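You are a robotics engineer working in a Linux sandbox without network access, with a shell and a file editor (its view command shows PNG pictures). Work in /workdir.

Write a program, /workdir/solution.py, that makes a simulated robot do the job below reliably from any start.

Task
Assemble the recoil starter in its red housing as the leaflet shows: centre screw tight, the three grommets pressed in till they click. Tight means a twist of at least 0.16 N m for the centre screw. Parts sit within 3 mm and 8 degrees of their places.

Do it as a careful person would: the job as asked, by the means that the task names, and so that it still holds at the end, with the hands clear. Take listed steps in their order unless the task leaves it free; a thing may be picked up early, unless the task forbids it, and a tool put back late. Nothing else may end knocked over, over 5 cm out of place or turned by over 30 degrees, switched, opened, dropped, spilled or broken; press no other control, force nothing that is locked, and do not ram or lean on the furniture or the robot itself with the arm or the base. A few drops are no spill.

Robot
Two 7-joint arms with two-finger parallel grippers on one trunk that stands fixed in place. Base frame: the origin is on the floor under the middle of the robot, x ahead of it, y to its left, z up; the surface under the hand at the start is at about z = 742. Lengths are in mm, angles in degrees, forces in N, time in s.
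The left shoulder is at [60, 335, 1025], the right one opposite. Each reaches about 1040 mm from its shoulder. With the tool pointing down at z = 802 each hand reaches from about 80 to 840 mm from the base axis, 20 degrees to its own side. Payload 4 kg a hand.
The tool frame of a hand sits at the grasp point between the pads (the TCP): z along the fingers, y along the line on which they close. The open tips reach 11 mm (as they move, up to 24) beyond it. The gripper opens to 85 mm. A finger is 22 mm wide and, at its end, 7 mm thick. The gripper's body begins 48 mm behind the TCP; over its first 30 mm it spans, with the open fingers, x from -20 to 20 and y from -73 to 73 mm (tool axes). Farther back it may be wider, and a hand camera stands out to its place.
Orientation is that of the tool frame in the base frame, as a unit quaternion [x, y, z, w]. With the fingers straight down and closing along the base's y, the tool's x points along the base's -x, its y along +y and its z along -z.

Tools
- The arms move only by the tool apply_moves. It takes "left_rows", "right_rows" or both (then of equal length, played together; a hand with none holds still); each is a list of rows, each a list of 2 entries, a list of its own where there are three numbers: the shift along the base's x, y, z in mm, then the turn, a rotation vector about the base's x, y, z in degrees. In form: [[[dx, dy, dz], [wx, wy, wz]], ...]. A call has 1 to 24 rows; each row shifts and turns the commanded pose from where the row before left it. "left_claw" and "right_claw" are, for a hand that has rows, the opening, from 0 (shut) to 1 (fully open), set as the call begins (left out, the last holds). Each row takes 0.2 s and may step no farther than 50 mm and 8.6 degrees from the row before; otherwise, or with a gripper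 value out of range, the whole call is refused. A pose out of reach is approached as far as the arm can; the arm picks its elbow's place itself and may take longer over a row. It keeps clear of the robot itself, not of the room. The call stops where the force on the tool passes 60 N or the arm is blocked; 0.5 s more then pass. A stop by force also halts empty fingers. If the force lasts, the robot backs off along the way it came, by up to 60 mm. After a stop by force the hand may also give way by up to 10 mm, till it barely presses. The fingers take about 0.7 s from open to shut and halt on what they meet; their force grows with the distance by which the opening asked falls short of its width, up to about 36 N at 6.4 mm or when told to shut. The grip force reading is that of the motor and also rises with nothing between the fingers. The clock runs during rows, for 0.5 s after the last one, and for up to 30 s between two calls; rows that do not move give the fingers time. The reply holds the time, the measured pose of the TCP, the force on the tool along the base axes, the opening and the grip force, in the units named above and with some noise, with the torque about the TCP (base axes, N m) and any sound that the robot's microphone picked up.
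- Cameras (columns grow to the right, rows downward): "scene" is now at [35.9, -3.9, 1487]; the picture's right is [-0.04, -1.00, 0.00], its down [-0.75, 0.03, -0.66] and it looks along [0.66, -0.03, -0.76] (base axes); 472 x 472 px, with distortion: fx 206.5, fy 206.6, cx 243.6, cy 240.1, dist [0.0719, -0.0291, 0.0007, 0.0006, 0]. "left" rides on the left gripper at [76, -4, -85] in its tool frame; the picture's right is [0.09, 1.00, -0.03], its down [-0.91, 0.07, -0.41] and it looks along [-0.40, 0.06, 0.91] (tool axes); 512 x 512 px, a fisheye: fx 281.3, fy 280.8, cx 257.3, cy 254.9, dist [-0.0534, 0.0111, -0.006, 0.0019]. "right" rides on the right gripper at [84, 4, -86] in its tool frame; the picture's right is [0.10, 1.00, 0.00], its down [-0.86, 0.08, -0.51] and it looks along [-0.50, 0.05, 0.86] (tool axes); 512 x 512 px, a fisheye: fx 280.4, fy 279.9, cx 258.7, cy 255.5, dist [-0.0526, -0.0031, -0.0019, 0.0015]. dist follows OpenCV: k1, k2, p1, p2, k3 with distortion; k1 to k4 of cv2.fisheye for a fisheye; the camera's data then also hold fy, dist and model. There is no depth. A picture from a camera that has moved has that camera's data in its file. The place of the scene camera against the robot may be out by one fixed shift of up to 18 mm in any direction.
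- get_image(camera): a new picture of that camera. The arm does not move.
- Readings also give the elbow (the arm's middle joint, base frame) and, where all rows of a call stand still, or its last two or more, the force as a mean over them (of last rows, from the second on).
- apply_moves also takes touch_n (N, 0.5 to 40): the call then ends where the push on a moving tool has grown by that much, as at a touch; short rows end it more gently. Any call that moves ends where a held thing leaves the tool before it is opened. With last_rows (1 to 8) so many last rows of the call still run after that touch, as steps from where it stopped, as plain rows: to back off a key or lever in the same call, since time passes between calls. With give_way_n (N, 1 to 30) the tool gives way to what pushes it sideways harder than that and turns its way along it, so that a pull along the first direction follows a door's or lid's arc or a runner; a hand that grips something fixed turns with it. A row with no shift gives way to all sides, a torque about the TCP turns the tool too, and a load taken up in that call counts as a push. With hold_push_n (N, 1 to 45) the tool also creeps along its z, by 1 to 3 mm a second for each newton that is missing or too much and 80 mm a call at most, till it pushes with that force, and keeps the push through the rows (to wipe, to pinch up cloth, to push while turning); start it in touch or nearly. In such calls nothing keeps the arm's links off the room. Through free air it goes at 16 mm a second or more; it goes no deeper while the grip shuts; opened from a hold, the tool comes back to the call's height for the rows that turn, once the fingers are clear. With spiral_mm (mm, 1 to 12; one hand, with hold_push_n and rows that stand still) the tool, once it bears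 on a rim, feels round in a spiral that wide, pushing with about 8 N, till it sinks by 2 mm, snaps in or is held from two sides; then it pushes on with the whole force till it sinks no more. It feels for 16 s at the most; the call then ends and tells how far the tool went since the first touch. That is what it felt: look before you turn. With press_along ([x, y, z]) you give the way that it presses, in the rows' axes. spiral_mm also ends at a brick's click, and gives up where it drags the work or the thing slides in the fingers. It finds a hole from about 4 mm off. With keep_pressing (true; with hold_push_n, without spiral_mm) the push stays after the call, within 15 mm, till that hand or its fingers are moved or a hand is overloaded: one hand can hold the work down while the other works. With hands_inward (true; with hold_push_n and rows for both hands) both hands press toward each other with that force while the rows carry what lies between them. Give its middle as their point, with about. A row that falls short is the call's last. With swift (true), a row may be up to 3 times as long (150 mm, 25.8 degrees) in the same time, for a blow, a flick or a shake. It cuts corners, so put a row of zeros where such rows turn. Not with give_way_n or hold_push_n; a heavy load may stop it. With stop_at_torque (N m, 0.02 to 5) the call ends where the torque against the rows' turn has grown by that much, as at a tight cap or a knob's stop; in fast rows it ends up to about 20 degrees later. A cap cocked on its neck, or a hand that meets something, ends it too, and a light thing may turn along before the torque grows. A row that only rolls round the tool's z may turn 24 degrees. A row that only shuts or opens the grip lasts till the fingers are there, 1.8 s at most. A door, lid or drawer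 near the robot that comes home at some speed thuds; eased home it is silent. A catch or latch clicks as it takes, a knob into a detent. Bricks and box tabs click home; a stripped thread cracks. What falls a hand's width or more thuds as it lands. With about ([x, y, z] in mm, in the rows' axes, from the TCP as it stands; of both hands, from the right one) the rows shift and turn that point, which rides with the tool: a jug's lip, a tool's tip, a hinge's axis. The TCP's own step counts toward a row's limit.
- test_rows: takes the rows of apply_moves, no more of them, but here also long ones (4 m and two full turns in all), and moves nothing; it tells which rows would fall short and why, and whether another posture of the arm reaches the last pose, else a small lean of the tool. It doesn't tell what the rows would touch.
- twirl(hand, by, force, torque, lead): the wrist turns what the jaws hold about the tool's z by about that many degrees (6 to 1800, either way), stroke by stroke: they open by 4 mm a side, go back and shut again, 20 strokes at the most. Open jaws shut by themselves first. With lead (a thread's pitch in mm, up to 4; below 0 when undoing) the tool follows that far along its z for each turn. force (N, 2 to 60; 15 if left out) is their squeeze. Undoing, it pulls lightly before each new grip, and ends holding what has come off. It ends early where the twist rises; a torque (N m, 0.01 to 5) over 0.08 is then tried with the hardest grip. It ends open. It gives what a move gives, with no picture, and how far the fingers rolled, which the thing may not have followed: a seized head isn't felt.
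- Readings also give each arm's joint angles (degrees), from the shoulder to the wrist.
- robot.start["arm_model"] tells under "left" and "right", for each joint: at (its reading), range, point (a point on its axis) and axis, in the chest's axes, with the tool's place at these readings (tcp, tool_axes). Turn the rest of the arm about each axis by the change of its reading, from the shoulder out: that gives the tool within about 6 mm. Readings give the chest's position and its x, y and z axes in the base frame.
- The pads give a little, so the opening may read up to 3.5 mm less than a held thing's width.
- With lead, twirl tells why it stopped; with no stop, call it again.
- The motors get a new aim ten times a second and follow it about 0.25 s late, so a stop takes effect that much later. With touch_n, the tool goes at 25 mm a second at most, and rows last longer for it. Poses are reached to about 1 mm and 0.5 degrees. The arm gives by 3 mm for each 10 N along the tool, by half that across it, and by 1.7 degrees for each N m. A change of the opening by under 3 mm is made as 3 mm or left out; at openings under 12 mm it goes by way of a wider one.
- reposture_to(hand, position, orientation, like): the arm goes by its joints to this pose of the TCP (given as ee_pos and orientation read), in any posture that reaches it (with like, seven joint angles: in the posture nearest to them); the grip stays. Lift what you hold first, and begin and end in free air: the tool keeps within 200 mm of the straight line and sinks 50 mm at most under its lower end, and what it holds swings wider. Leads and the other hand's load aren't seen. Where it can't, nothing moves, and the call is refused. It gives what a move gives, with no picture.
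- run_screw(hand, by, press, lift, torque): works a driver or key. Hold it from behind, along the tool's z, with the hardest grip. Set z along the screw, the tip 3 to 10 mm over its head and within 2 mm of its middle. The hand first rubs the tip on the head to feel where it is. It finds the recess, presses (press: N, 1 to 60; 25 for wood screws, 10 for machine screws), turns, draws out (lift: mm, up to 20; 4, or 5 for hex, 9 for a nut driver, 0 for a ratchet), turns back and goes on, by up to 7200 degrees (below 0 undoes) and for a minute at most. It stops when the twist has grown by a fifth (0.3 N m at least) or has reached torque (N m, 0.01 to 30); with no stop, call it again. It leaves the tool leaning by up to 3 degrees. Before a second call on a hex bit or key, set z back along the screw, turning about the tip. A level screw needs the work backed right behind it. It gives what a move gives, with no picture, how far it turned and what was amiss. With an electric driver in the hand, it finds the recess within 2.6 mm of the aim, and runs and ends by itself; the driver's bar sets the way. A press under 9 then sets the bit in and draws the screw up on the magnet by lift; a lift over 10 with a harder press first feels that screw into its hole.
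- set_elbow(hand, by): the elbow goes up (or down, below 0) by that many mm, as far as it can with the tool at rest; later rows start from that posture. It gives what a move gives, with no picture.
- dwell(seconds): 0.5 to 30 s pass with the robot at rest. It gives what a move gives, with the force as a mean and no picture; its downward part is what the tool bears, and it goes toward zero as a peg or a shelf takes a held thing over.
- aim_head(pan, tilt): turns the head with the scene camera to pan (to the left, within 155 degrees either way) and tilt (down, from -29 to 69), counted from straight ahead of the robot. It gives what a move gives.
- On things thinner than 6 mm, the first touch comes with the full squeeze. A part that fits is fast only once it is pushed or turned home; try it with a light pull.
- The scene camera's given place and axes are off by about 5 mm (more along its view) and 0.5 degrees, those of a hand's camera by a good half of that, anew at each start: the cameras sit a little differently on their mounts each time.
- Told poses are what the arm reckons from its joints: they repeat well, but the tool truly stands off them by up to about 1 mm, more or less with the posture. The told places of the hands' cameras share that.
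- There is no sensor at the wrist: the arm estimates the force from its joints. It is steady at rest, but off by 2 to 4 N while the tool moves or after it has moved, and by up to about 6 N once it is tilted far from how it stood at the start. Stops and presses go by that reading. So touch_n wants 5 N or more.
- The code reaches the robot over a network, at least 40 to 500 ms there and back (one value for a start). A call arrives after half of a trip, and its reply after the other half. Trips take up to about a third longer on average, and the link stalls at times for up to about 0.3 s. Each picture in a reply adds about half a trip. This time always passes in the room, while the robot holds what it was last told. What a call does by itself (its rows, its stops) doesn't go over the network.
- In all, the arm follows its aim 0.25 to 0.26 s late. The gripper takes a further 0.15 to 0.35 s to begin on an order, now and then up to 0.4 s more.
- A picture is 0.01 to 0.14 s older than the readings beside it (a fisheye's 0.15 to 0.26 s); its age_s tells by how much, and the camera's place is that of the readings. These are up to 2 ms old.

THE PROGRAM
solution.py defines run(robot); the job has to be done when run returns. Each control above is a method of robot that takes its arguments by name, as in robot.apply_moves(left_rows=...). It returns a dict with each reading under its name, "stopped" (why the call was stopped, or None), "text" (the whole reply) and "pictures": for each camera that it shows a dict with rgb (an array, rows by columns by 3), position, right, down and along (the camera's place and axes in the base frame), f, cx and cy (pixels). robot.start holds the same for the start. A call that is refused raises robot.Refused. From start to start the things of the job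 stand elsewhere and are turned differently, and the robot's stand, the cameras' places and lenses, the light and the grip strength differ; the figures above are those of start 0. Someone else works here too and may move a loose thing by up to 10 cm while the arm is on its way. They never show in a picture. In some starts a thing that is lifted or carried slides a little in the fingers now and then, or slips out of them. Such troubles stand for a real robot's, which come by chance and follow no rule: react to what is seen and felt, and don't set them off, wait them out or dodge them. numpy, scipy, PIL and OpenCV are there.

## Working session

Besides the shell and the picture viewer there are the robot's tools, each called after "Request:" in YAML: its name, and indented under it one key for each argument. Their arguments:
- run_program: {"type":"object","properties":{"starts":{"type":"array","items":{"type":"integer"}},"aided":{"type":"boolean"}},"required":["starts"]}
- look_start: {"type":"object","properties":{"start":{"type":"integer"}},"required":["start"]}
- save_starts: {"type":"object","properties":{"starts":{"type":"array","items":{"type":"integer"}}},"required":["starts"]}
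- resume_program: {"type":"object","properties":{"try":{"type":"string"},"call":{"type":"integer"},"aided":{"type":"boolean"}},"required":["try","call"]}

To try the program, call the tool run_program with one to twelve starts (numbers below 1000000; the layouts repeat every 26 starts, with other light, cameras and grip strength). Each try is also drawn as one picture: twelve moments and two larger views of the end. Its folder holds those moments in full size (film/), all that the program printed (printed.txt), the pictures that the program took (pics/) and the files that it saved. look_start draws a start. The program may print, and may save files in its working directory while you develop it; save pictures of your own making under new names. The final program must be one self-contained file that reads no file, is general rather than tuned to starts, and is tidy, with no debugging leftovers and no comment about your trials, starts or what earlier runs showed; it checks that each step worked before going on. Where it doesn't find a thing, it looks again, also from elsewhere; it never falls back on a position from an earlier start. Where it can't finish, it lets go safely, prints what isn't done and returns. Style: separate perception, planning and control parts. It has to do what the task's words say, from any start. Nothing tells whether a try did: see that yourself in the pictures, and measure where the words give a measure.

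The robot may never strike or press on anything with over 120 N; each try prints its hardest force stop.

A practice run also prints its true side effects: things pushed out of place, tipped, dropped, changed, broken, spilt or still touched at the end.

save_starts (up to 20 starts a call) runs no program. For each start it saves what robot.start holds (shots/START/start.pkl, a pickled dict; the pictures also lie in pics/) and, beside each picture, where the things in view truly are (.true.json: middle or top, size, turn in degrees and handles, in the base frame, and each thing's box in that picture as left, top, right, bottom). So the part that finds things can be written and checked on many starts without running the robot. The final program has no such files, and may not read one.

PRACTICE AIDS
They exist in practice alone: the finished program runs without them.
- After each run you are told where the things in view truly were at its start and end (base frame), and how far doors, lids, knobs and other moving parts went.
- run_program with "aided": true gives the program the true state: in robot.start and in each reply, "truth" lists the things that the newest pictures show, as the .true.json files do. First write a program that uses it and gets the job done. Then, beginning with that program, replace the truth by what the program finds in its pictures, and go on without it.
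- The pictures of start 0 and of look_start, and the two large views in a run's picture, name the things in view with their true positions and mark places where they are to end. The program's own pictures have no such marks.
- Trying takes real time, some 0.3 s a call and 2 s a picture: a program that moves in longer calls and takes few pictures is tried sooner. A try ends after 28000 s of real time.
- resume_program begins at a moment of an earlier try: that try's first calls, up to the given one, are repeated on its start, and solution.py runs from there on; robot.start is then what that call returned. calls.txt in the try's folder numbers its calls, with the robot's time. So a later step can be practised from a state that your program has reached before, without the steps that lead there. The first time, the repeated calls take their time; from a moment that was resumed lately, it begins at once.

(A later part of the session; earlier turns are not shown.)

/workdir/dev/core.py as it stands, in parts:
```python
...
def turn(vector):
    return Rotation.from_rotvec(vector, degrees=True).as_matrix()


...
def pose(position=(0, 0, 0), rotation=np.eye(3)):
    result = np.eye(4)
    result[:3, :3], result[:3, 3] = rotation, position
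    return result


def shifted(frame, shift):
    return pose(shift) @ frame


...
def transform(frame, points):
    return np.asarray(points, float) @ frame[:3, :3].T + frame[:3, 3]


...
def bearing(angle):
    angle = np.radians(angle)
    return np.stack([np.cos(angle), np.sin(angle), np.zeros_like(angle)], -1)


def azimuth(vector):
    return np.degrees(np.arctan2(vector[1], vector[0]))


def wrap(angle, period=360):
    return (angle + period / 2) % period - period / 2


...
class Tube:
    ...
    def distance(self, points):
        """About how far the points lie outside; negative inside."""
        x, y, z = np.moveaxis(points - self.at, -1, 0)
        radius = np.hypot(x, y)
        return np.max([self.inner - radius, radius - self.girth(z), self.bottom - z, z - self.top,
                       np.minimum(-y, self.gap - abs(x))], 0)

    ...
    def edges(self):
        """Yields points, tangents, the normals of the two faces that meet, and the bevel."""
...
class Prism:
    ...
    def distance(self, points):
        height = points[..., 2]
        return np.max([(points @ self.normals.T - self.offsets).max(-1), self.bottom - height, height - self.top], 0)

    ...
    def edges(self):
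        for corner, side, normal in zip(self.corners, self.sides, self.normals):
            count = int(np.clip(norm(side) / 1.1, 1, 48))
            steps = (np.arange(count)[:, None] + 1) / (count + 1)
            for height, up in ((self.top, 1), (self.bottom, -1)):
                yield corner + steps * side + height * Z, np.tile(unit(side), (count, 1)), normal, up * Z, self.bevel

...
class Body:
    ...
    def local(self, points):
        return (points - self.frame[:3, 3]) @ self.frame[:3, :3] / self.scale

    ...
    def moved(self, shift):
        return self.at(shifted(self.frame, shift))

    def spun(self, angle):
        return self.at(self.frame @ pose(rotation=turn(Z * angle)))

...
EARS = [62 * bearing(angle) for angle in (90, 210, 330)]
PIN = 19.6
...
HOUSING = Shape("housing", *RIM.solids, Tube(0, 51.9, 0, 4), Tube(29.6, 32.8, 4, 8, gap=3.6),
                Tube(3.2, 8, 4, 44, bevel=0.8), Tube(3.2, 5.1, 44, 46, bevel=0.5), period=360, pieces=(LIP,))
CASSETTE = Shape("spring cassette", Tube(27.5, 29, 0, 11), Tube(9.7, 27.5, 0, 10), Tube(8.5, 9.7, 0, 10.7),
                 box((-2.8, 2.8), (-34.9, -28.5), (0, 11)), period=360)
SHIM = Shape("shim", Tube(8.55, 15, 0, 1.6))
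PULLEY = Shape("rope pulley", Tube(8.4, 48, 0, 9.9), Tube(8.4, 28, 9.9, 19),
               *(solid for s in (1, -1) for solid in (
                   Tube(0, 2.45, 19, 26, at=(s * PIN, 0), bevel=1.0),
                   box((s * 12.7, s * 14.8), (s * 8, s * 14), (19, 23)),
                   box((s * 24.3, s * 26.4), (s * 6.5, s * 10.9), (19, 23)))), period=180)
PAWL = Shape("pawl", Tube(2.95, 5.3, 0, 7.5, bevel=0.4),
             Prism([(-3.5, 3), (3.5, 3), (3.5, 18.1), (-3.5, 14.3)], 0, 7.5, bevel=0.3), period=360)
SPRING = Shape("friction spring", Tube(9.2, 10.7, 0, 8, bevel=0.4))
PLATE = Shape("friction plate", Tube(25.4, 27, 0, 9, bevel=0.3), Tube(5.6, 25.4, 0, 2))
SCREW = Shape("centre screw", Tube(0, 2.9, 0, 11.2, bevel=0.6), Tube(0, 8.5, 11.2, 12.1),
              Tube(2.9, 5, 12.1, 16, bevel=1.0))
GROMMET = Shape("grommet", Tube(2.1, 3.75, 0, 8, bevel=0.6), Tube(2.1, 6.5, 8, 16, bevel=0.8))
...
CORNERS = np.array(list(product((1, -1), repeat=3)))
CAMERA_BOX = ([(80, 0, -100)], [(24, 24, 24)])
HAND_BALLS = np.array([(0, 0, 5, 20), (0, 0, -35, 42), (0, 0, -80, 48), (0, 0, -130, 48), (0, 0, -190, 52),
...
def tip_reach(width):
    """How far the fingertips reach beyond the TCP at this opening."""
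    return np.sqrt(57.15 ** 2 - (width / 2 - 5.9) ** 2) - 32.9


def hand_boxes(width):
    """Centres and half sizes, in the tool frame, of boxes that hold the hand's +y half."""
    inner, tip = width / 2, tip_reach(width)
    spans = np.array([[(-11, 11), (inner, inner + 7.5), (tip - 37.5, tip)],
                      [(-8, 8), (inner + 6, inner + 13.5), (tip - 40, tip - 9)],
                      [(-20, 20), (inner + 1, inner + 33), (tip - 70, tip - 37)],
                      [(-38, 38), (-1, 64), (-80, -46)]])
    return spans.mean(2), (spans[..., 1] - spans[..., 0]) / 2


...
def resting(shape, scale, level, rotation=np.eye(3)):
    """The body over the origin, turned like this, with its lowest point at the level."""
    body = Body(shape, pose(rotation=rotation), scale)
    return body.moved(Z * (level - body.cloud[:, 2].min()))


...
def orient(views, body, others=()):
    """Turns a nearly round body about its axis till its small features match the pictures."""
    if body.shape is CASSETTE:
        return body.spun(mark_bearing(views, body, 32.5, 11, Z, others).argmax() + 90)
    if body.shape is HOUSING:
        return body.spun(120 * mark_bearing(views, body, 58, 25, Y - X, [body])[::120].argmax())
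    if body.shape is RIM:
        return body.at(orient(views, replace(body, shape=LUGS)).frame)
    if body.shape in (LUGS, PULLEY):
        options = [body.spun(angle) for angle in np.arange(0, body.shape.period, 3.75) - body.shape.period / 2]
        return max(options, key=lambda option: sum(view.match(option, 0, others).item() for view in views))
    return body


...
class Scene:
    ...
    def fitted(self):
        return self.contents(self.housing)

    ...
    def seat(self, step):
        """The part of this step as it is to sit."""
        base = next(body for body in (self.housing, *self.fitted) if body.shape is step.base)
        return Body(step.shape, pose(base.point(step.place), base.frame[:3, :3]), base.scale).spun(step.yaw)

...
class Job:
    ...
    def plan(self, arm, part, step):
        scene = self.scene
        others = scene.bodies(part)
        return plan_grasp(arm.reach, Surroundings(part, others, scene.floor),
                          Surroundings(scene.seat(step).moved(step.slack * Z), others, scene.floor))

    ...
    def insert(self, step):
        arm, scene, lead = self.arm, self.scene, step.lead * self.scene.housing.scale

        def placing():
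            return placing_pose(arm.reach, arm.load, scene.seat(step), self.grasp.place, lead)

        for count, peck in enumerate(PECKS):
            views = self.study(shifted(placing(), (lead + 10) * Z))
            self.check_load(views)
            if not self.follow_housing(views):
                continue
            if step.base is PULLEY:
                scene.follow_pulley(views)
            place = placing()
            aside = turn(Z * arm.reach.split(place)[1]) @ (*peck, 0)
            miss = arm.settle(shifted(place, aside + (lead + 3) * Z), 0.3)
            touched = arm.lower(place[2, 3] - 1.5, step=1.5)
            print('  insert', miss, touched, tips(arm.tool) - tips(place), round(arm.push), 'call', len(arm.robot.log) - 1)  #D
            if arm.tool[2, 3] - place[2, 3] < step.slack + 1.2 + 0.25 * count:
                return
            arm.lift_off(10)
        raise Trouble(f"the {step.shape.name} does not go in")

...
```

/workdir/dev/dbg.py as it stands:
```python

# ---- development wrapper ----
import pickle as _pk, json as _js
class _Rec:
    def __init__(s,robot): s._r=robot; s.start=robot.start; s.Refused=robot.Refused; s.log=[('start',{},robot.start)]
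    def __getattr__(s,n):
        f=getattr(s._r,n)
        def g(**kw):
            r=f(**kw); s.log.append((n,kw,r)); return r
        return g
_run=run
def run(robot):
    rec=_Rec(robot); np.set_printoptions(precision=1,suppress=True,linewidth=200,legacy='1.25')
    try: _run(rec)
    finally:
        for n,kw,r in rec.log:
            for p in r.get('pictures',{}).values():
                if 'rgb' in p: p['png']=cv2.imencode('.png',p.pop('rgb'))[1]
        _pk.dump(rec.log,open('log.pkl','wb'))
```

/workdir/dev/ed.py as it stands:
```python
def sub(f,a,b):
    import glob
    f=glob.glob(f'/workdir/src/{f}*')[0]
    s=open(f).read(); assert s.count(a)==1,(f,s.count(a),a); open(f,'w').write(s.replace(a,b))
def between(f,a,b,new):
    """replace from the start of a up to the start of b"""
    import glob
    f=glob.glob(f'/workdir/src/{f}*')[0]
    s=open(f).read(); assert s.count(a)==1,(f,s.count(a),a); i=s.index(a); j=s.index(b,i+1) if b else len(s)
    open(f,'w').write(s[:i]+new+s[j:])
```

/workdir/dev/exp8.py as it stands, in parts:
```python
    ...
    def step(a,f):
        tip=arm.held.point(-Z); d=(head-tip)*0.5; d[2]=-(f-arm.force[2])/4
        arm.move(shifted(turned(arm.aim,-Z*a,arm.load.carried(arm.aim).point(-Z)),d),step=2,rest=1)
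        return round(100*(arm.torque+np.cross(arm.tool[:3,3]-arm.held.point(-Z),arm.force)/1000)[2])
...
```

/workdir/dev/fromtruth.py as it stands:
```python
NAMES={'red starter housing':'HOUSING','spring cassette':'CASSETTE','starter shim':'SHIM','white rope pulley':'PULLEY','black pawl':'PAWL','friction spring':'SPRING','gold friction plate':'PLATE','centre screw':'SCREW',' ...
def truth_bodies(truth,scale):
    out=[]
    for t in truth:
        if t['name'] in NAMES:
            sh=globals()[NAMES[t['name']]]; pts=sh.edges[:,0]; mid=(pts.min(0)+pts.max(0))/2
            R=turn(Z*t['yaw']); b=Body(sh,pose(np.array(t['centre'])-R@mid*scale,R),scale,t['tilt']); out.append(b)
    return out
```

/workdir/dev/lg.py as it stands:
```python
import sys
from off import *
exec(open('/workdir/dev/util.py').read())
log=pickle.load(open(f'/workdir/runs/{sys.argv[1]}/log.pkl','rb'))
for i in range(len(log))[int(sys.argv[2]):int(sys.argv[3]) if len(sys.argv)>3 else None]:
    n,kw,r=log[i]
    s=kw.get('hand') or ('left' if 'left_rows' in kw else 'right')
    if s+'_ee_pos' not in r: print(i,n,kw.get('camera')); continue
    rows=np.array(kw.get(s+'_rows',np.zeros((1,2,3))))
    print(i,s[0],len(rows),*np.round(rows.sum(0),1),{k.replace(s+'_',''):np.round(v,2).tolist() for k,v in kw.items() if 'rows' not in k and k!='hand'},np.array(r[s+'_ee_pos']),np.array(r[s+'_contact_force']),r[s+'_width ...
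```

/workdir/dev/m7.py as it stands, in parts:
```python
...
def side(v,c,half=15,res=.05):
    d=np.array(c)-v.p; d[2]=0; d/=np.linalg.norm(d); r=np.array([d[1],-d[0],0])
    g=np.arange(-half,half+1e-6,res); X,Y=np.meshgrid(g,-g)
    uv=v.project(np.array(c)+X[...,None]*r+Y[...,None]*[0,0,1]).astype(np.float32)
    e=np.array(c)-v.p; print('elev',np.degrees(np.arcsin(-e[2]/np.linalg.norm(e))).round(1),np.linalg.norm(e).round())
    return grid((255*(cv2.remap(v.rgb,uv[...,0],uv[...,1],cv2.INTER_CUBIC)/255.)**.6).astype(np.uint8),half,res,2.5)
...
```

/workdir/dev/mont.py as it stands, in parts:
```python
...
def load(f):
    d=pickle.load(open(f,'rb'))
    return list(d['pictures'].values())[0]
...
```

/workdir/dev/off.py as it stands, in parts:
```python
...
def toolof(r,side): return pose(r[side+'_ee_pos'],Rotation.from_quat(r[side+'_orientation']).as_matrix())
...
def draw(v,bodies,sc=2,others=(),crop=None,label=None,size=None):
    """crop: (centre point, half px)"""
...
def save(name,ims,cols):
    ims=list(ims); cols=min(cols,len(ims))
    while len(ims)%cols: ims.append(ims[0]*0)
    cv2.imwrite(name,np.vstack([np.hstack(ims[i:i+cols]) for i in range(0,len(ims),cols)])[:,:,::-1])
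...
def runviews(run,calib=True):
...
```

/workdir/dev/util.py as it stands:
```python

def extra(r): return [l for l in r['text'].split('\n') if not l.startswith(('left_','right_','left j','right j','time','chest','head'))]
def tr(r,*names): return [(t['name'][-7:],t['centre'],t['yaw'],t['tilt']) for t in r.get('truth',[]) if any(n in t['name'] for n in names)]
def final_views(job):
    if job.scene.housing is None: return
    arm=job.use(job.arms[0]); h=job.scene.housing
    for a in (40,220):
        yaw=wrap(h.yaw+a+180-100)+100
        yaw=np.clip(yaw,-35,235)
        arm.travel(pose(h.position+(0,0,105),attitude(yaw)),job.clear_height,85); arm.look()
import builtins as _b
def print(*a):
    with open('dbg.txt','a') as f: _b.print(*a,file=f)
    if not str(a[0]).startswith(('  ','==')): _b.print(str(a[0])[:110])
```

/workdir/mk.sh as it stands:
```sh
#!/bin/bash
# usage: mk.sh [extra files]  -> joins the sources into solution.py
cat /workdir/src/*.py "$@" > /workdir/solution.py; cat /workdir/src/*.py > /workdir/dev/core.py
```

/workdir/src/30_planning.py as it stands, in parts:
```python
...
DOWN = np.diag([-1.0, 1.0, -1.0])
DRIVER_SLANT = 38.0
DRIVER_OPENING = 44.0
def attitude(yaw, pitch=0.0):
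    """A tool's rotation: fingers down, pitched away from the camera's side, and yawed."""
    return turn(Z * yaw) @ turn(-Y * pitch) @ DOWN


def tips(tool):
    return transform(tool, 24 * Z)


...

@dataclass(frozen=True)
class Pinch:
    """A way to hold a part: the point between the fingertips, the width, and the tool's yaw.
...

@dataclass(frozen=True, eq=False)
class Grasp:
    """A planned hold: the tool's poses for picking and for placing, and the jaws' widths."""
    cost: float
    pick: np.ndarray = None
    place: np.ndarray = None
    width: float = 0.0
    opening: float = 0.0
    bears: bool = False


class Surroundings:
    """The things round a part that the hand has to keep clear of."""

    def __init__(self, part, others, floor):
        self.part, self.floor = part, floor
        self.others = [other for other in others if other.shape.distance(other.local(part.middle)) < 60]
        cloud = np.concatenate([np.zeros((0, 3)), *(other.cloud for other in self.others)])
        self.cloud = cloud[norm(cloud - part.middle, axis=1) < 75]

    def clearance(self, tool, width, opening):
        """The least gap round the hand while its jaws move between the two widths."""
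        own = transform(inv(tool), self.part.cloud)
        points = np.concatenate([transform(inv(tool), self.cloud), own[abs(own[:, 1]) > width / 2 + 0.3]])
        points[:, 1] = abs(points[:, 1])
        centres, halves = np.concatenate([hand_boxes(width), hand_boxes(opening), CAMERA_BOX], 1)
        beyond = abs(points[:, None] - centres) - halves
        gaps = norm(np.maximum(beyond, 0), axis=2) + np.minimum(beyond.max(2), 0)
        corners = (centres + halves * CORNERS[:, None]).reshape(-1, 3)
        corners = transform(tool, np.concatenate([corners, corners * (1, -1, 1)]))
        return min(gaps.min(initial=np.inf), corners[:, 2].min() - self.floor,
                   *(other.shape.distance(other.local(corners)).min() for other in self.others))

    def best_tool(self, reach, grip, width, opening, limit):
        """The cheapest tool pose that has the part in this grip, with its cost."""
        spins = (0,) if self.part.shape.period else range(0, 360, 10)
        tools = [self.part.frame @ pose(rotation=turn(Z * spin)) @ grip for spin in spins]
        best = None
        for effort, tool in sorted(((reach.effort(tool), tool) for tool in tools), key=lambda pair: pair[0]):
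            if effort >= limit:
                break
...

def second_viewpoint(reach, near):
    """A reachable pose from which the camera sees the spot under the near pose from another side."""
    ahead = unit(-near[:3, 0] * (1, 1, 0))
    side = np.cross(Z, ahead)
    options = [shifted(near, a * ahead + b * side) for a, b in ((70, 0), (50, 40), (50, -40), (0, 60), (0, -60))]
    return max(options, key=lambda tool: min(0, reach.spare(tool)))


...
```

Request:
run_program:
  starts: [0,5,6]
  aided: true

```text
start 0: the program ran to its end; ended at 558 s after 255 calls; force stops 0; side effects: none; picture: runs/023_start0/film.png
truly, at the start (base frame, mm): red starter housing middle [659.0, 16.0, 765.0], turned -87.0 degrees; spring cassette middle [525.0, 104.0, 748.0], turned -54.0 degrees; starter shim middle [629.0, -131.0, 758.0], turned -102.0 degrees; white rope pulley middle [697.0, 169.0, 755.0], turned -102.0 degrees; black pawl middle [710.0, -136.0, 756.0], turned -3.0 degrees; black pawl middle [673.0, -134.0, 756.0], turned 10.0 degrees; friction spring middle [615.0, -186.0, 756.0], turned -74.0 degrees; gold friction plate middle [526.0, 281.0, 747.0], turned -88.0 degrees; centre screw middle [708.0, -164.0, 760.0], turned -84.0 degrees; rubber grommet middle [558.0, -101.0, 761.0], turned -96.0 degrees; rubber grommet middle [535.0, -151.0, 761.0], turned -94.0 degrees; rubber grommet middle [550.0, -177.0, 761.0], turned -96.0 degrees; orange ring nut middle [625.0, -392.0, 753.0], turned -39.0 degrees; iron impeller middle [529.0, -487.0, 755.0], turned -116.0 degrees; red neck ring middle [615.0, -465.0, 745.0]; grey hose tail middle [726.0, -405.0, 765.0], turned -90.0 degrees
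truly, at the end (base frame, mm): red starter housing middle [659.0, 17.0, 765.0], turned -87.0 degrees; white rope pulley middle [651.0, 17.0, 772.0], turned -87.0 degrees; black pawl middle [656.0, -127.0, 756.0], turned 28.0 degrees; black pawl middle [659.0, -2.0, 782.0], turned -88.0 degrees; friction spring middle [615.0, -186.0, 756.0], turned -74.0 degrees; gold friction plate middle [526.0, 281.0, 747.0], turned -88.0 degrees; rubber grommet middle [558.0, -101.0, 761.0], turned -96.0 degrees; rubber grommet middle [535.0, -151.0, 761.0], turned -94.0 degrees; rubber grommet middle [550.0, -177.0, 761.0], turned -96.0 degrees; iron impeller middle [529.0, -487.0, 755.0], turned -116.0 degrees; new filter middle [558.0, 516.0, 768.0], turned -61.0 degrees; orange ring nut middle [625.0, -392.0, 753.0], turned -39.0 degrees; cream diffuser middle [454.0, -613.0, 768.0], turned -66.0 degrees; red neck ring middle [615.0, -465.0, 745.0]; grey hose tail middle [726.0, -405.0, 765.0], turned -90.0 degrees; blue pump casing middle [664.0, -586.0, 776.0], turned -96.0 degrees
Trying to fit the spring cassette: the spring cassette does not sit in its place.
Trying to fit the pawl: the fingers missed the pawl.
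Trying to fit the pawl: the pawl cannot be gripped as it lies.
Trying to fit the pawl: the pawl cannot be gripped as it lies.
Trying to fit the pawl: the pawl cannot be gripped as it lies.
Trying to fit the pawl: the pawl cannot be gripped as it lies.
Not done: fit the pawl, fit the friction spring, fit the friction plate, fit the centre screw, run the screw d

start 5: the program ran to its end; ended at 402 s after 208 calls; force stops 0; side effects: none; picture: runs/023_start5/film.png
truly, at the start (base frame, mm): red starter housing middle [581.0, 69.0, 766.0], turned -119.0 degrees; spring cassette middle [497.0, 217.0, 748.0], turned -33.0 degrees; starter shim middle [600.0, -54.0, 758.0], turned -81.0 degrees; white rope pulley middle [624.0, 287.0, 756.0], turned -90.0 degrees; black pawl middle [681.0, -24.0, 756.0], turned 0.0 degrees; black pawl middle [647.0, -56.0, 756.0], turned 8.0 degrees; friction spring middle [585.0, -104.0, 756.0], turned -93.0 degrees; gold friction plate middle [463.0, 332.0, 747.0], turned -86.0 degrees; centre screw middle [687.0, -71.0, 761.0], turned -76.0 degrees; rubber grommet middle [509.0, -35.0, 761.0], turned -92.0 degrees; rubber grommet middle [527.0, -71.0, 762.0], turned -86.0 degrees; rubber grommet middle [517.0, -126.0, 761.0], turned -67.0 degrees; orange ring nut middle [582.0, -284.0, 753.0], turned -60.0 degrees; red neck ring middle [594.0, -397.0, 745.0]; grey hose tail middle [663.0, -383.0, 765.0], turned -36.0 degrees; iron impeller middle [509.0, -424.0, 756.0], turned -87.0 degrees
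truly, at the end (base frame, mm): red starter housing middle [581.0, 69.0, 766.0], turned -119.0 degrees; white rope pulley middle [574.0, 73.0, 772.0], turned -119.0 degrees; black pawl middle [570.0, 53.0, 782.0], turned -120.0 degrees; black pawl middle [619.0, -41.0, 756.0], turned -133.0 degrees; friction spring middle [585.0, -104.0, 756.0], turned -93.0 degrees; gold friction plate middle [463.0, 332.0, 747.0], turned -86.0 degrees; centre screw middle [687.0, -71.0, 761.0], turned -76.0 degrees; rubber grommet middle [509.0, -35.0, 761.0], turned -92.0 degrees; rubber grommet middle [527.0, -71.0, 762.0], turned -86.0 degrees; rubber grommet middle [517.0, -126.0, 761.0], turned -67.0 degrees; iron impeller middle [509.0, -424.0, 756.0], turned -87.0 degrees; cream diffuser middle [520.0, -542.0, 768.0], turned -45.0 degrees; red neck ring middle [594.0, -397.0, 745.0]; orange ring nut middle [582.0, -284.0, 753.0], turned -60.0 degrees; new filter middle [483.0, 588.0, 768.0], turned -136.0 degrees; scrap tray middle [617.0, 479.0, 758.0], turned -52.0 degrees
Trying to fit the pawl: the pawl slipped out of the fingers.
Trying to fit the pawl: the pawl cannot be gripped as it lies.
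Trying to fit the pawl: the pawl cannot be gripped as it lies.
Trying to fit the pawl: the pawl cannot be gripped as it lies.
Trying to fit the pawl: the pawl cannot be gripped as it lies.
Trying to fit the pawl: the pawl cannot be gripped as it lies.
Not done: fit the pawl, fit the friction spring, fit the friction plate, fit the centre screw, run the screw d

start 6: the program ran to its end; ended at 453 s after 251 calls; force stops 0; side effects: none; picture: runs/023_start6/film.png
truly, at the start (base frame, mm): red starter housing middle [601.0, 63.0, 756.0], turned -76.0 degrees; spring cassette middle [470.0, 108.0, 739.0], turned -90.0 degrees; starter shim middle [583.0, -92.0, 749.0], turned -78.0 degrees; white rope pulley middle [607.0, 255.0, 746.0], turned -100.0 degrees; black pawl middle [628.0, -112.0, 747.0], turned -1.0 degrees; black pawl middle [624.0, -64.0, 747.0], turned 15.0 degrees; friction spring middle [589.0, -131.0, 747.0], turned -106.0 degrees; gold friction plate middle [482.0, 262.0, 738.0], turned -112.0 degrees; centre screw middle [667.0, -143.0, 755.0], turned -90.0 degrees; rubber grommet middle [507.0, -62.0, 751.0], turned -103.0 degrees; rubber grommet middle [524.0, -109.0, 752.0], turned -90.0 degrees; rubber grommet middle [499.0, -143.0, 751.0], turned -89.0 degrees; orange ring nut middle [594.0, -363.0, 745.0], turned -46.0 degrees; cross screwdriver middle [692.0, 106.0, 749.0], turned -62.0 degrees
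truly, at the end (base frame, mm): red starter housing middle [599.0, 60.0, 756.0], turned -77.0 degrees; spring cassette middle [589.0, 57.0, 743.0], turned -77.0 degrees; starter shim middle [583.0, -92.0, 749.0], turned -78.0 degrees; white rope pulley middle [607.0, 255.0, 746.0], turned -100.0 degrees; black pawl middle [628.0, -112.0, 747.0], turned -1.0 degrees; black pawl middle [624.0, -64.0, 747.0], turned 15.0 degrees; friction spring middle [589.0, -131.0, 747.0], turned -106.0 degrees; gold friction plate middle [482.0, 262.0, 738.0], turned -112.0 degrees; centre screw middle [667.0, -143.0, 755.0], turned -90.0 degrees; rubber grommet middle [507.0, -62.0, 751.0], turned -103.0 degrees; rubber grommet middle [524.0, -109.0, 752.0], turned -90.0 degrees; rubber grommet middle [499.0, -143.0, 751.0], turned -89.0 degrees; iron impeller middle [488.0, -472.0, 747.0], turned -39.0 degrees; new filter middle [488.0, 529.0, 758.0], turned -90.0 degrees; red neck ring middle [563.0, -439.0, 737.0]; orange ring nut middle [594.0, -363.0, 745.0], turned -46.0 degrees
Trying to fit the spring cassette: the spring cassette does not sit in its place.
Trying to fit the spring cassette: the spring cassette does not sit in its place.
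Trying to fit the spring cassette: the spring cassette does not sit in its place.
Trying to fit the spring cassette: the spring cassette does not sit in its place.
Trying to fit the spring cassette: the spring cassette does not sit in its place.
Not done: fit the spring cassette, fit the shim, fit the rope pulley, fit the pawl, fit the pawl, fit the fric
```

```bash
cd /workdir; sed -n '15,200p' runs/023_start0/dbg.txt | grep -v '^  housing\|cannot' | cut -c1-150 | awk '/fit the shim/{s=1} /fit the pawl/{s=0} !s'; echo; grep -A40 -m1 'fit the pawl' runs/023_start5/dbg.txt| grep -v '^  housing\|cannot' | cut -c1-150; echo; sed -n '15,42p' runs/023_start6/dbg.txt
```

```text
== fit the spring cassette 20
  see ssette [527.4 105.3 742.5] 0 -54 0.83
  grasp left 1.9 [-0.  0. 36.] [ 0. -0.  3.] [0.  0.  5.3] 9
  down False [ 0.5 -0.8 -0.4]
  width -0.0
  load [-0.2  0.1  0.3] [-0.1 -0.   0. ] 0.81 58.7
  load [ 0.3 -0.1  0.9] [ 0.  -0.2 -2. ] 0.8 58.7
  insert [ 0.2 -0.2 -0.1] True [ 0.  -0.3  2.4] 1 call 44
  load [0.3 0.  0.4] [-0.2  3.7 -2.1] 0.85 58.7
  insert [-0.1 -0.1  0.3] True [ 0.  -0.2  1.8] 3 call 55
  load [0.4 0.1 0.1] [-0.3  3.6  0.5] 0.82 58.7
  insert [0.2 0.2 0. ] True [1.5 0.2 1.5] 1 call 66
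  sits [-0.1 -0.2  1.9] 3.4 -9.7 0.91
  sits [-0.1 -0.2  2.2] 3.6 -9.6 0.91
Trying to fit the spring cassette: the spring cassette does not sit in its place.
== fit the spring cassette 77
  see ssette [651.1  15.5 747.8] 3 -97 0.88
  see ssette [651.4  15.7 748.4] 3 -97 0.89
  grasp left 2.4 [ 1.  3. -7.] [-0.  0.  3.] [ 0.  -0.   5.3] 9
  down False [-0.1  0.  -0.2]
  width -0.0
  load [0.  0.1 0. ] [-0.3  0.3 -0. ] 0.71 58.7
  load [0. 0. 0.] [-0.1  0.3 -0.3] 0.87 58.7
  insert [ 0.   0.1 -0. ] True [ 0.5  0.3 -0.1] 7 call 105
  sits [0.  0.5 0. ] 0.8 -152.9 0.88
  sits [-0.1  0.7 -0. ] 0.9 -0.1 0.87
== fit the pawl 169
  see pawl [ 673.  -139.6  751.7] 0 10 0.82
  grasp right 18.6 [-0. -0. -1.] [ -0.  -0. -98.] [5.1 5.7 1.8] 9
  down False [ 0.   0.5 -0.5]
  width 0.2
  load [-0.4  0.1 -0. ] [ 0.  -0.8 -0.4] 0.51 24.1
  load [-1.   0.2 -0.1] [ 0.1  0.1 -9.7] 0.62 23.1
  pulley [-0.3 -0.2 17.4] 0.0 0.63
  insert [-0.2  0.2  0.2] True [1.2 0.  1.9] 8 call 195
  load [-0.6  0.  -0.1] [ 0.1  0.8 -5.1] 0.77 23.1
  pulley [-0.2 -0.3 17.5] -0.5 0.61
  insert [-0.1 -0.2  0.2] True [ 0.6 -0.2  3.7] 1 call 206
  load [-0.1 -0.  -0. ] [ 0.   0.3 -1.5] 0.69 23.1
  pulley [-0.5  0.  17.5] 0.3 0.59
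  insert [-0.1  0.1 -0.3] False [-0.1 -0.4 -1.4] -2 call 218
  sits [-0.5  0.2 -0.6] 1.8 0.3 0.74
== fit the pawl 223
  see pawl [ 709.4 -141.2  752.7] 0 -3 0.8
  grasp right 60.1 [ -14.    1. -273.] [   1.  -14. -177.] [ 0.  17.5  2.5] 9
  down False [-0.2  0.3 -0.2]
  width -7.1
Trying to fit the pawl: the fingers missed the pawl.
== fit the pawl 235
  see pawl [730.  -88.4 747.1] 92 -33 0.59
== fit the pawl 242
== fit the pawl 244
== fit the pawl 246
Not done: fit the pawl, fit the friction spring, fit the friction plate, fit the centre screw, run the screw down, tighten the screw, put the screwdri

== fit the pawl 141
  see pawl [647.7 -62.6 752.5] 0 7 0.84
  grasp right 15.5 [-0. -0. -4.] [  -0.    0. -130.] [5.2 5.7 1.8] 9
  down False [ 0.2  0.2 -0.2]
  width 0.2
  load [-0.   0.3  0. ] [ 0.  -0.3  0.5] 0.55 23.8
Trying to fit the pawl: the pawl slipped out of the fingers.
== fit the pawl 158
  see pawl [680.6 -29.9 753.6] 0 0 0.85
  grasp right 12.5 [ -0.  -0. -11.] [  -0.    0. -130.] [5.2 5.7 1.8] 9
  down False [ 0.2 -0.7 -0.2]
  width 0.2
  load [-0.1  0.3  0. ] [ 0.1 -0.6 -0.2] 0.6 23.8
  load [-0.2  0.  -0.1] [ 0.1  0.3 -1.3] 0.59 23.8
  pulley [-0.1  0.2 16.8] -0.0 0.76
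  insert [-0.2  0.2 -0.5] True [0.6 0.6 0.6] 7 call 182
  sits [-0.8  0.1  0.5] 2.7 -1.7 0.7
== fit the pawl 187
  see pawl [612.4 -39.6 755.8] 91 -36 0.63
== fit the pawl 193
== fit the pawl 195
== fit the pawl 197
== fit the pawl 199
Not done: fit the pawl, fit the friction spring, fit the friction plate, fit the centre screw, run the screw down, tighten the screw, put the screwdri

== fit the spring cassette 20
  see ssette [472.9 107.9 734. ] 0 -89 0.86
  grasp left 2.1 [ 0. -0.  1.] [ 0. -0. 14.] [ 0.  -0.   5.3] 9
  down False [-0.3 -0.3 -0.3]
  width -0.1
  load [-0.6  0.2  0.2] [ 0.  -0.2 -0.2] 0.89 55.1
  load [ 0.  -0.1  0. ] [0.1 0.1 0. ] 0.89 55.1
  housing [-0.  -0.3  0.4] -0.0 0.67
  insert [ 0.2  0.1 -0. ] True [ 0.5 -0.5 -0.3] 8 call 50
  housing [-0.2 -0.5 -0.3] -0.1 0.71
  sits [0.  0.6 0. ] 0.3 -151.5 0.86
  housing [-0.2 -0.  -0. ] 0.0 0.72
  sits [0.  0.7 0.1] 0.4 -157.9 0.82
Trying to fit the spring cassette: the spring cassette does not sit in its place.
== fit the spring cassette 61
  see ssette [593.7  60.7 736.8] 0 124 0.81
  see ssette [594.7  60.3 738.3] 0 -77 0.9
  grasp left 2.9 [-0. -0. 13.] [ 0.  0. 14.] [0.  0.  5.3] 9
  down False [ 0.3 -0.3  0.1]
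  width -0.1
  load [0.9 0.1 0.4] [-0.1 -0.1  0.7] 0.76 55.1
  load [-0.1  0.   0.1] [0.  0.2 0. ] 0.91 55.1
  housing [ 0.4 -0.8  0.3] 0.0 0.75
  insert [0.  0.3 0.1] True [ 0.8 -0.4 -0.2] 7 call 87
  housing [ 0.1 -0.2 -0.1] -0.1 0.69
  sits [0.3 0.2 0.3] 0.1 -151.8 0.88
  housing [-0.1 -0.1  0. ] 0.0 0.75
  sits [ 0.2 -0.   0.8] 1.3 112.0 0.82
```

```bash
cd /workdir/dev && cat > rel.py <<'E'
# usage: rel.py RUN name from to : the thing's true middle in the tool frame
import sys
from off import *
log=pickle.load(open(f'/workdir/runs/{sys.argv[1]}/log.pkl','rb')); last=None
np.set_printoptions(precision=1)
for i in range(int(sys.argv[3]),min(len(log),int(sys.argv[4]))):
    n,kw,r=log[i]
    s=kw.get('camera') or kw.get('hand') or ('left' if 'left_rows' in kw else 'right')
    if s+'_ee_pos' not in r: continue
    T=toolof(r,s); ts=[t for t in r.get('truth',[]) if sys.argv[2] in t['name']]
    if not ts: continue
    t=min(ts,key=lambda t:norm(np.array(t['centre'])-T[:3,3]))
    print(i,s[0],round(r['time'],1),'z',round(T[2,3]),transform(inv(T),t['centre']),round(wrap(t['yaw']-azimuth(-T[:3,0]))),t['tilt'],r[s+'_width'],r[s+'_grip_force'],(r['stopped'] or '')[:40])
E
python rel.py 023_start0 cassette 33 48; echo; python rel.py 023_start0 pawl 180 190; echo;  python rel.py 023_start0 pawl 229 236; echo; python rel.py 023_start5 pawl 150 160; python lg.py 023_start5 153 158
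```

```text
34 l 96.5 z 788 [ 2.7  0.1 19.5] -90 0 58.7 35.7 
35 l 99.5 z 848 [ 2.8 -0.2 20.6] -96 0 58.7 34.9 
37 l 102.3 z 821 [ 2.4  0.7 21.2] -96 0 58.7 33.9 
39 l 104.3 z 821 [ 3.   0.1 21.1] -96 0 58.7 34.8 
40 l 106.5 z 815 [ 2.5  0.2 20.3] -96 0 58.7 34.9 
41 l 107.6 z 821 [ 2.1  0.9 20.3] -96 0 58.7 35.3 
42 l 109.7 z 815 [ 2.9  0.1 20.4] -96 0 58.7 34.7 
43 l 115.4 z 779 [ 2.5  0.1 21. ] -96 0 58.7 34.8 
44 l 117.9 z 774 [ 2.7  0.2 20.4] -96 4 58.7 34.8 stopped in row 7 (left hand): the force 
45 l 119.6 z 785 [ 3.   0.9 20. ] -96 4 58.7 34.8 
46 l 122.0 z 849 [ 3.1  0.6 20.6] -96 4 58.7 34.7 

180 r 395.5 z 777 [ 4.  -1.6 21.1] 12 0 33.3 0.0 
181 r 396.9 z 778 [ 3.9 -1.6 22.3] 12 0 33.3 0.1 
182 r 398.2 z 777 [ 4.1 -1.5 20.9] 12 0 33.3 0.1 
183 r 400.7 z 777 [ 5.1 -1.6 21.1] 13 0 24.1 35.7 
185 r 403.7 z 797 [ 4.8 -1.  20.9] 13 0 24.1 36.2 
186 r 408.0 z 848 [ 4.7  0.7 20.4] 13 1 24.1 35.1 
188 r 410.8 z 821 [ 4.1  0.4 20.8] 26 1 23.1 36.2 

229 r 483.6 z 799 [ 1.4 54.4 45. ] -59 0 15.8 0.1 
230 r 485.7 z 793 [ 3.1 54.  39. ] -59 0 15.8 0.0 
231 r 488.4 z 778 [ 6.6 53.8 25.2] -59 0 15.8 0.0 
232 r 491.1 z 779 [ 6.6 54.  25.3] -59 0 0.0 28.8 
234 r 494.0 z 779 [ 6.6 54.  25.4] -59 0 7.9 0.0 
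235 r 496.7 z 809 [-1.4 54.  54.5] -59 0 7.9 0.0 

150 r 284.2 z 798 [ 5.4 -0.4 42.4] 11 0 32.4 0.0 
151 r 286.0 z 792 [ 5.4  0.1 36.2] 11 0 32.4 0.1 
152 r 288.5 z 778 [ 5.3 -0.2 22. ] 11 0 32.4 0.1 
153 r 291.0 z 778 [ 5.3 -0.2 22. ] 11 0 23.8 42.8 
155 r 293.4 z 798 [ 5.2 -0.  22. ] 11 0 23.8 42.6 
156 r 294.7 z 849 [29.3  9.4 92.7] -123 180 0.0 31.4 stopped in row 3 (right hand): the held 
157 r 296.8 z 849 [29.   9.3 92.7] -123 180 8.2 0.1 
158 r 299.2 z 880 [ 29.    9.2 123.6] -123 180 8.2 0.0 
159 r 302.6 z 848 [ 4.5 59.6 92. ] 10 0 57.7 0.0 
153
154
155
156
157
```

```bash
cd /workdir && PYTHONPATH=dev python - <<'E'
from ed import *
between('30','''@dataclass(frozen=True)
class Pinch:''','def second_viewpoint','''@dataclass(frozen=True, eq=False)
class Pinch:
    """A way to hold a part.

    The pads touch on either side of the centre, and their tips reach depth mm beyond it.  They may
    let go from slack mm above the part's seat.  With bears, the tips press down while they shut.
    """
    centre: np.ndarray
    width: float
    depth: float
    yaw: float = 0.0
    cost: float = 0.0
    slack: float = 0.0
    offsets: tuple = (0, 4, -4, 7, -7)
    bears: bool = False

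    def grips(self, part):
        """Yields the tool's pose in the part's frame, the play of the open jaws, and a cost."""
        pitches = [0] if self.bears else sorted(np.arange(-150, 151, 7.5), key=abs)
        for pitch, offset, play in product(pitches, self.offsets, (5,) if self.bears else (9, 5)):
            if abs(abs(pitch) - part.tilt) < MOST_LEAN:
                grip = (pose(self.centre * part.scale, attitude(self.yaw, pitch))
                        @ pose((offset, 0, self.depth * part.scale - tip_reach(self.width * part.scale))))
                yield grip, play, self.cost + ((offset - self.offsets[0]) / 6) ** 2 + (9 - play) / 2


PINCHES = {
    CASSETTE: [Pinch(8 * Z, 58, 2.7, yaw, abs(yaw - 90) / 40) for yaw in (90, 70, 110, 45, 135, 270)],
    SHIM: [*(Pinch(0.8 * Z, 30, depth, cost=cost, slack=12) for depth, cost in ((3.8, 0), (2.8, 1), (1.8, 4), (0.8, 12))),
           Pinch(0.8 * Z, 30, -1, cost=40, slack=12, bears=True)],
    PULLEY: [Pinch(15 * Z, 56, 3, yaw) for yaw in (0, 30, 60, 85, 140, 180, 240)],
    PAWL: [Pinch(10 * Y + 3.75 * Z, 7, 2.2, 90, slack=3.5, offsets=(-7, -8.5)),
           Pinch(10 * Y + 3.75 * Z, 7, 2.2, 270, cost=10, slack=3.5, offsets=(7, 8.5)),
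           *(Pinch(1.24 * X + 6.43 * Y + 3.75 * Z, 23.6, 2, yaw, cost=30) for yaw in (-11, 169))],
    SPRING: [Pinch(4 * Z, 21.4, 2, slack=1)],
    PLATE: [Pinch(4.5 * Z, 54, 2.5)],
    SCREW: [Pinch(11.6 * Z, 17, 4, slack=1), Pinch(11.6 * Z, 17, 2.5, cost=2, slack=1),
            Pinch(12.9 * Z, 10, 0, cost=10, slack=1, offsets=(0,), bears=True)],
    GROMMET: [Pinch(12 * Z, 13, 2.5, slack=2), Pinch(12 * Z, 13, 1, cost=3, slack=2)],
}


@dataclass(frozen=True, eq=False)
class Grasp:
    """A planned hold: the tool's poses for picking and for placing, and the jaws' widths."""
    cost: float
    pick: np.ndarray = None
    place: np.ndarray = None
    width: float = 0.0
    opening: float = 0.0
    slack: float = 0.0
    bears: bool = False


class Surroundings:
    """The things round a part that the hand has to keep clear of."""

    def __init__(self, part, others, floor):
        self.part, self.floor = part, floor
        self.others = [other for other in others if other.shape.distance(other.local(part.middle)) < 120]
        cloud = np.concatenate([np.zeros((0, 3)), *(other.cloud for other in self.others)])
        self.cloud = cloud[(norm(cloud - part.middle, axis=1) < 55) | (np.arange(len(cloud)) % 5 == 0)]

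    def clearance(self, tool, grip, width, opening):
        """The least gap round the hand while its jaws move between the two widths."""
        own = transform(inv(grip), self.part.shape.edges[:, 0] * self.part.scale)
        points = np.concatenate([transform(inv(tool), self.cloud), own[abs(own[:, 1]) > width / 2 + 0.3]])
        points[:, 1] = abs(points[:, 1])
        centres, halves = np.concatenate([hand_boxes(width), hand_boxes(opening), WRIST_BOXES], 1)
        beyond = abs(points[:, None] - centres) - halves
        gaps = norm(np.maximum(beyond, 0), axis=2) + np.minimum(beyond.max(2), 0)
        corners = (centres + halves * CORNERS[:, None]).reshape(-1, 3)
        corners = transform(tool, np.concatenate([corners, corners * (1, -1, 1)]))
        return min(gaps.min(initial=np.inf), corners[:, 2].min() - self.floor,
                   *(other.shape.distance(other.local(corners)).min() for other in self.others))

    def frames(self, pinch):
        """The poses of the part that are as good as each other."""
        return [self.part.spun(spin).frame for spin in ((0,) if self.part.shape.period else range(0, 360, 10))]

    def best_tool(self, reach, pinch, grip, play, limit):
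        """The cheapest tool pose that has the part in this grip, with its cost."""
        width, best = pinch.width * self.part.scale, None
        tools = [tool for tool in self.frames(pinch) @ grip if -tool[2, 2] > np.cos(np.radians(MOST_LEAN))]
        for effort, tool in sorted(((reach.effort(tool), tool) for tool in tools), key=lambda pair: pair[0]):
            if effort >= limit:
                break
            cost = effort + 12 * np.exp(-self.clearance(tool, grip, width, width + play) / 0.7)
            if cost < limit:
                limit, best = cost, tool
        return (np.inf if best is None else limit), best


class Seat(Surroundings):
    """The surroundings of a part where it is to be fitted."""

    def frames(self, pinch):
        return [shifted(frame, pinch.slack * Z) for frame in super().frames(pinch)]


class FreeSpot(Surroundings):
    """Room on the bench where a part can be set down upright or, from upside down, on its side."""

    def __init__(self, part, others, floor):
        def merit(spot):
            gap = min(other.shape.distance(other.local(spot + 5 * Z)) for other in others)
            return min(gap, part.shape.radius + 50) - 0.1 * norm(spot - part.middle) - 0.3 * max(0, spot[0] - 540)

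        centre = others[0].position
        spots = [centre + radius * bearing(angle) for radius in (110, 140, 170) for angle in range(75, 286, 15)]
        spot = max((spot for spot in spots if spot[0] > BENCH_FRONT), key=merit)
        super().__init__(part.moved(spot - part.middle), others, floor)

    def frames(self, pinch):
        part, frames = self.part, []
        for lean, yaw in product((0,) if part.tilt < 100 else (82, -82), range(0, 360, 30)):
            body = resting(part.shape, part.scale, self.floor + 1, turn(Z * yaw) @ turn(lean * bearing(pinch.yaw + 90)))
            frames.append(shifted(body.frame, (part.middle - body.middle) * (1, 1, 0)))
        return frames


def plan_grasp(reach, source, target):
    """The cheapest grasp that takes the part from one of the surroundings to the other."""
    part, best = source.part, Grasp(MOST_COST)
    for pinch in PINCHES[part.shape]:
        width = pinch.width * part.scale
        for grip, play, cost in pinch.grips(part):
            tools = []
            for surroundings in (source, target):
                if cost < best.cost:
                    extra, tool = surroundings.best_tool(reach, pinch, grip, play, best.cost - cost)
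                    cost += extra
                    tools.append(tool)
            if cost < best.cost:
                best = Grasp(cost, *tools, width, width + play, pinch.slack, pinch.bears)
    return best


''')
sub('30','''DRIVER_SLANT = 38.0''','''MOST_LEAN = 63.0
MOST_COST = 150.0
BENCH_FRONT = 430.0
DRIVER_SLANT = 38.0''')
between('30','''@dataclass(frozen=True, eq=False)
class Step:''',None,'''@dataclass(frozen=True, eq=False)
class Step:
    """A step of the leaflet: the part goes to a place on its base, and begins to engage lead mm above it."""
    shape: Shape
    base: Shape
    place: np.ndarray
    lead: float
    yaw: float = 0.0


# The screw is first stood in the post; it is home when the top of its flange is at this height.
FLANGE_HOME = 46.5
STACK = [Step(CASSETTE, HOUSING, 4 * Z, 40),
         Step(SHIM, HOUSING, 15 * Z, 29),
         Step(PULLEY, HOUSING, 16.6 * Z, 27.4),
         Step(PAWL, PULLEY, 19 * Z + PIN * X, 7),
         Step(PAWL, PULLEY, 19 * Z - PIN * X, 7, yaw=180),
         Step(SPRING, HOUSING, 35.6 * Z, 8.4),
         Step(PLATE, HOUSING, 44 * Z, 2),
         Step(SCREW, HOUSING, 41.2 * Z, 4.8)]
MOUNTS = [Step(GROMMET, HOUSING, ear + 21.2 * Z, 6.8) for ear in EARS]


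''')
sub('10','''CAMERA_BOX = ([(80, 0, -100)], [(24, 24, 24)])''','''WRIST_BOXES = ([(80, 0, -100), (0, 0, -110), (0, 0, -200)], [(24, 24, 24), (40, 40, 32), (50, 50, 60)])''')
sub('10','''[(-38, 38), (-1, 64), (-80, -46)]''','''[(-24, 24), (-1, 64), (-80, -46)]''')
sub('50','''                          Surroundings(scene.seat(step).moved(step.slack * Z), others, scene.floor))''','''                          Seat(scene.seat(step), others, scene.floor))''')
sub('50','''step.slack + 1.2''','''self.grasp.slack + 1.2''')
sub('25','''32.5, 11, Z, others)''','''32.5, 11, Z - 150 * X, others)''')
E
./mk.sh dev/util.py dev/dbg.py; cd dev; cat > t1.py <<'E'
from off import *
V,log=runviews('023_start0')
ims=[draw(V[k],[],crop=(tips(V[k].tool),130),size=380,label=str(k)) for k in V if 30<=k<=40]
ims+=[draw(V[k],[],crop=((710,-136,756),60),size=380,label=str(k)) for k in V if 224<=k<=234]
ims+=[draw(V[k],[],crop=((725,-110,750),70),size=380,label=str(k)) for k in V if 236<=k<=242]
V,log=runviews('023_start5')
ims+=[draw(V[k],[],crop=((619,-41,756),40),size=380,label=str(k)) for k in V if 188<=k<=193]
ims+=[draw(V[k],[],sc=380/512) for k in list(V)[:4:3]]
save('/tmp/a.png',ims,4)
E
python t1.py
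```

```text
(no output)
```

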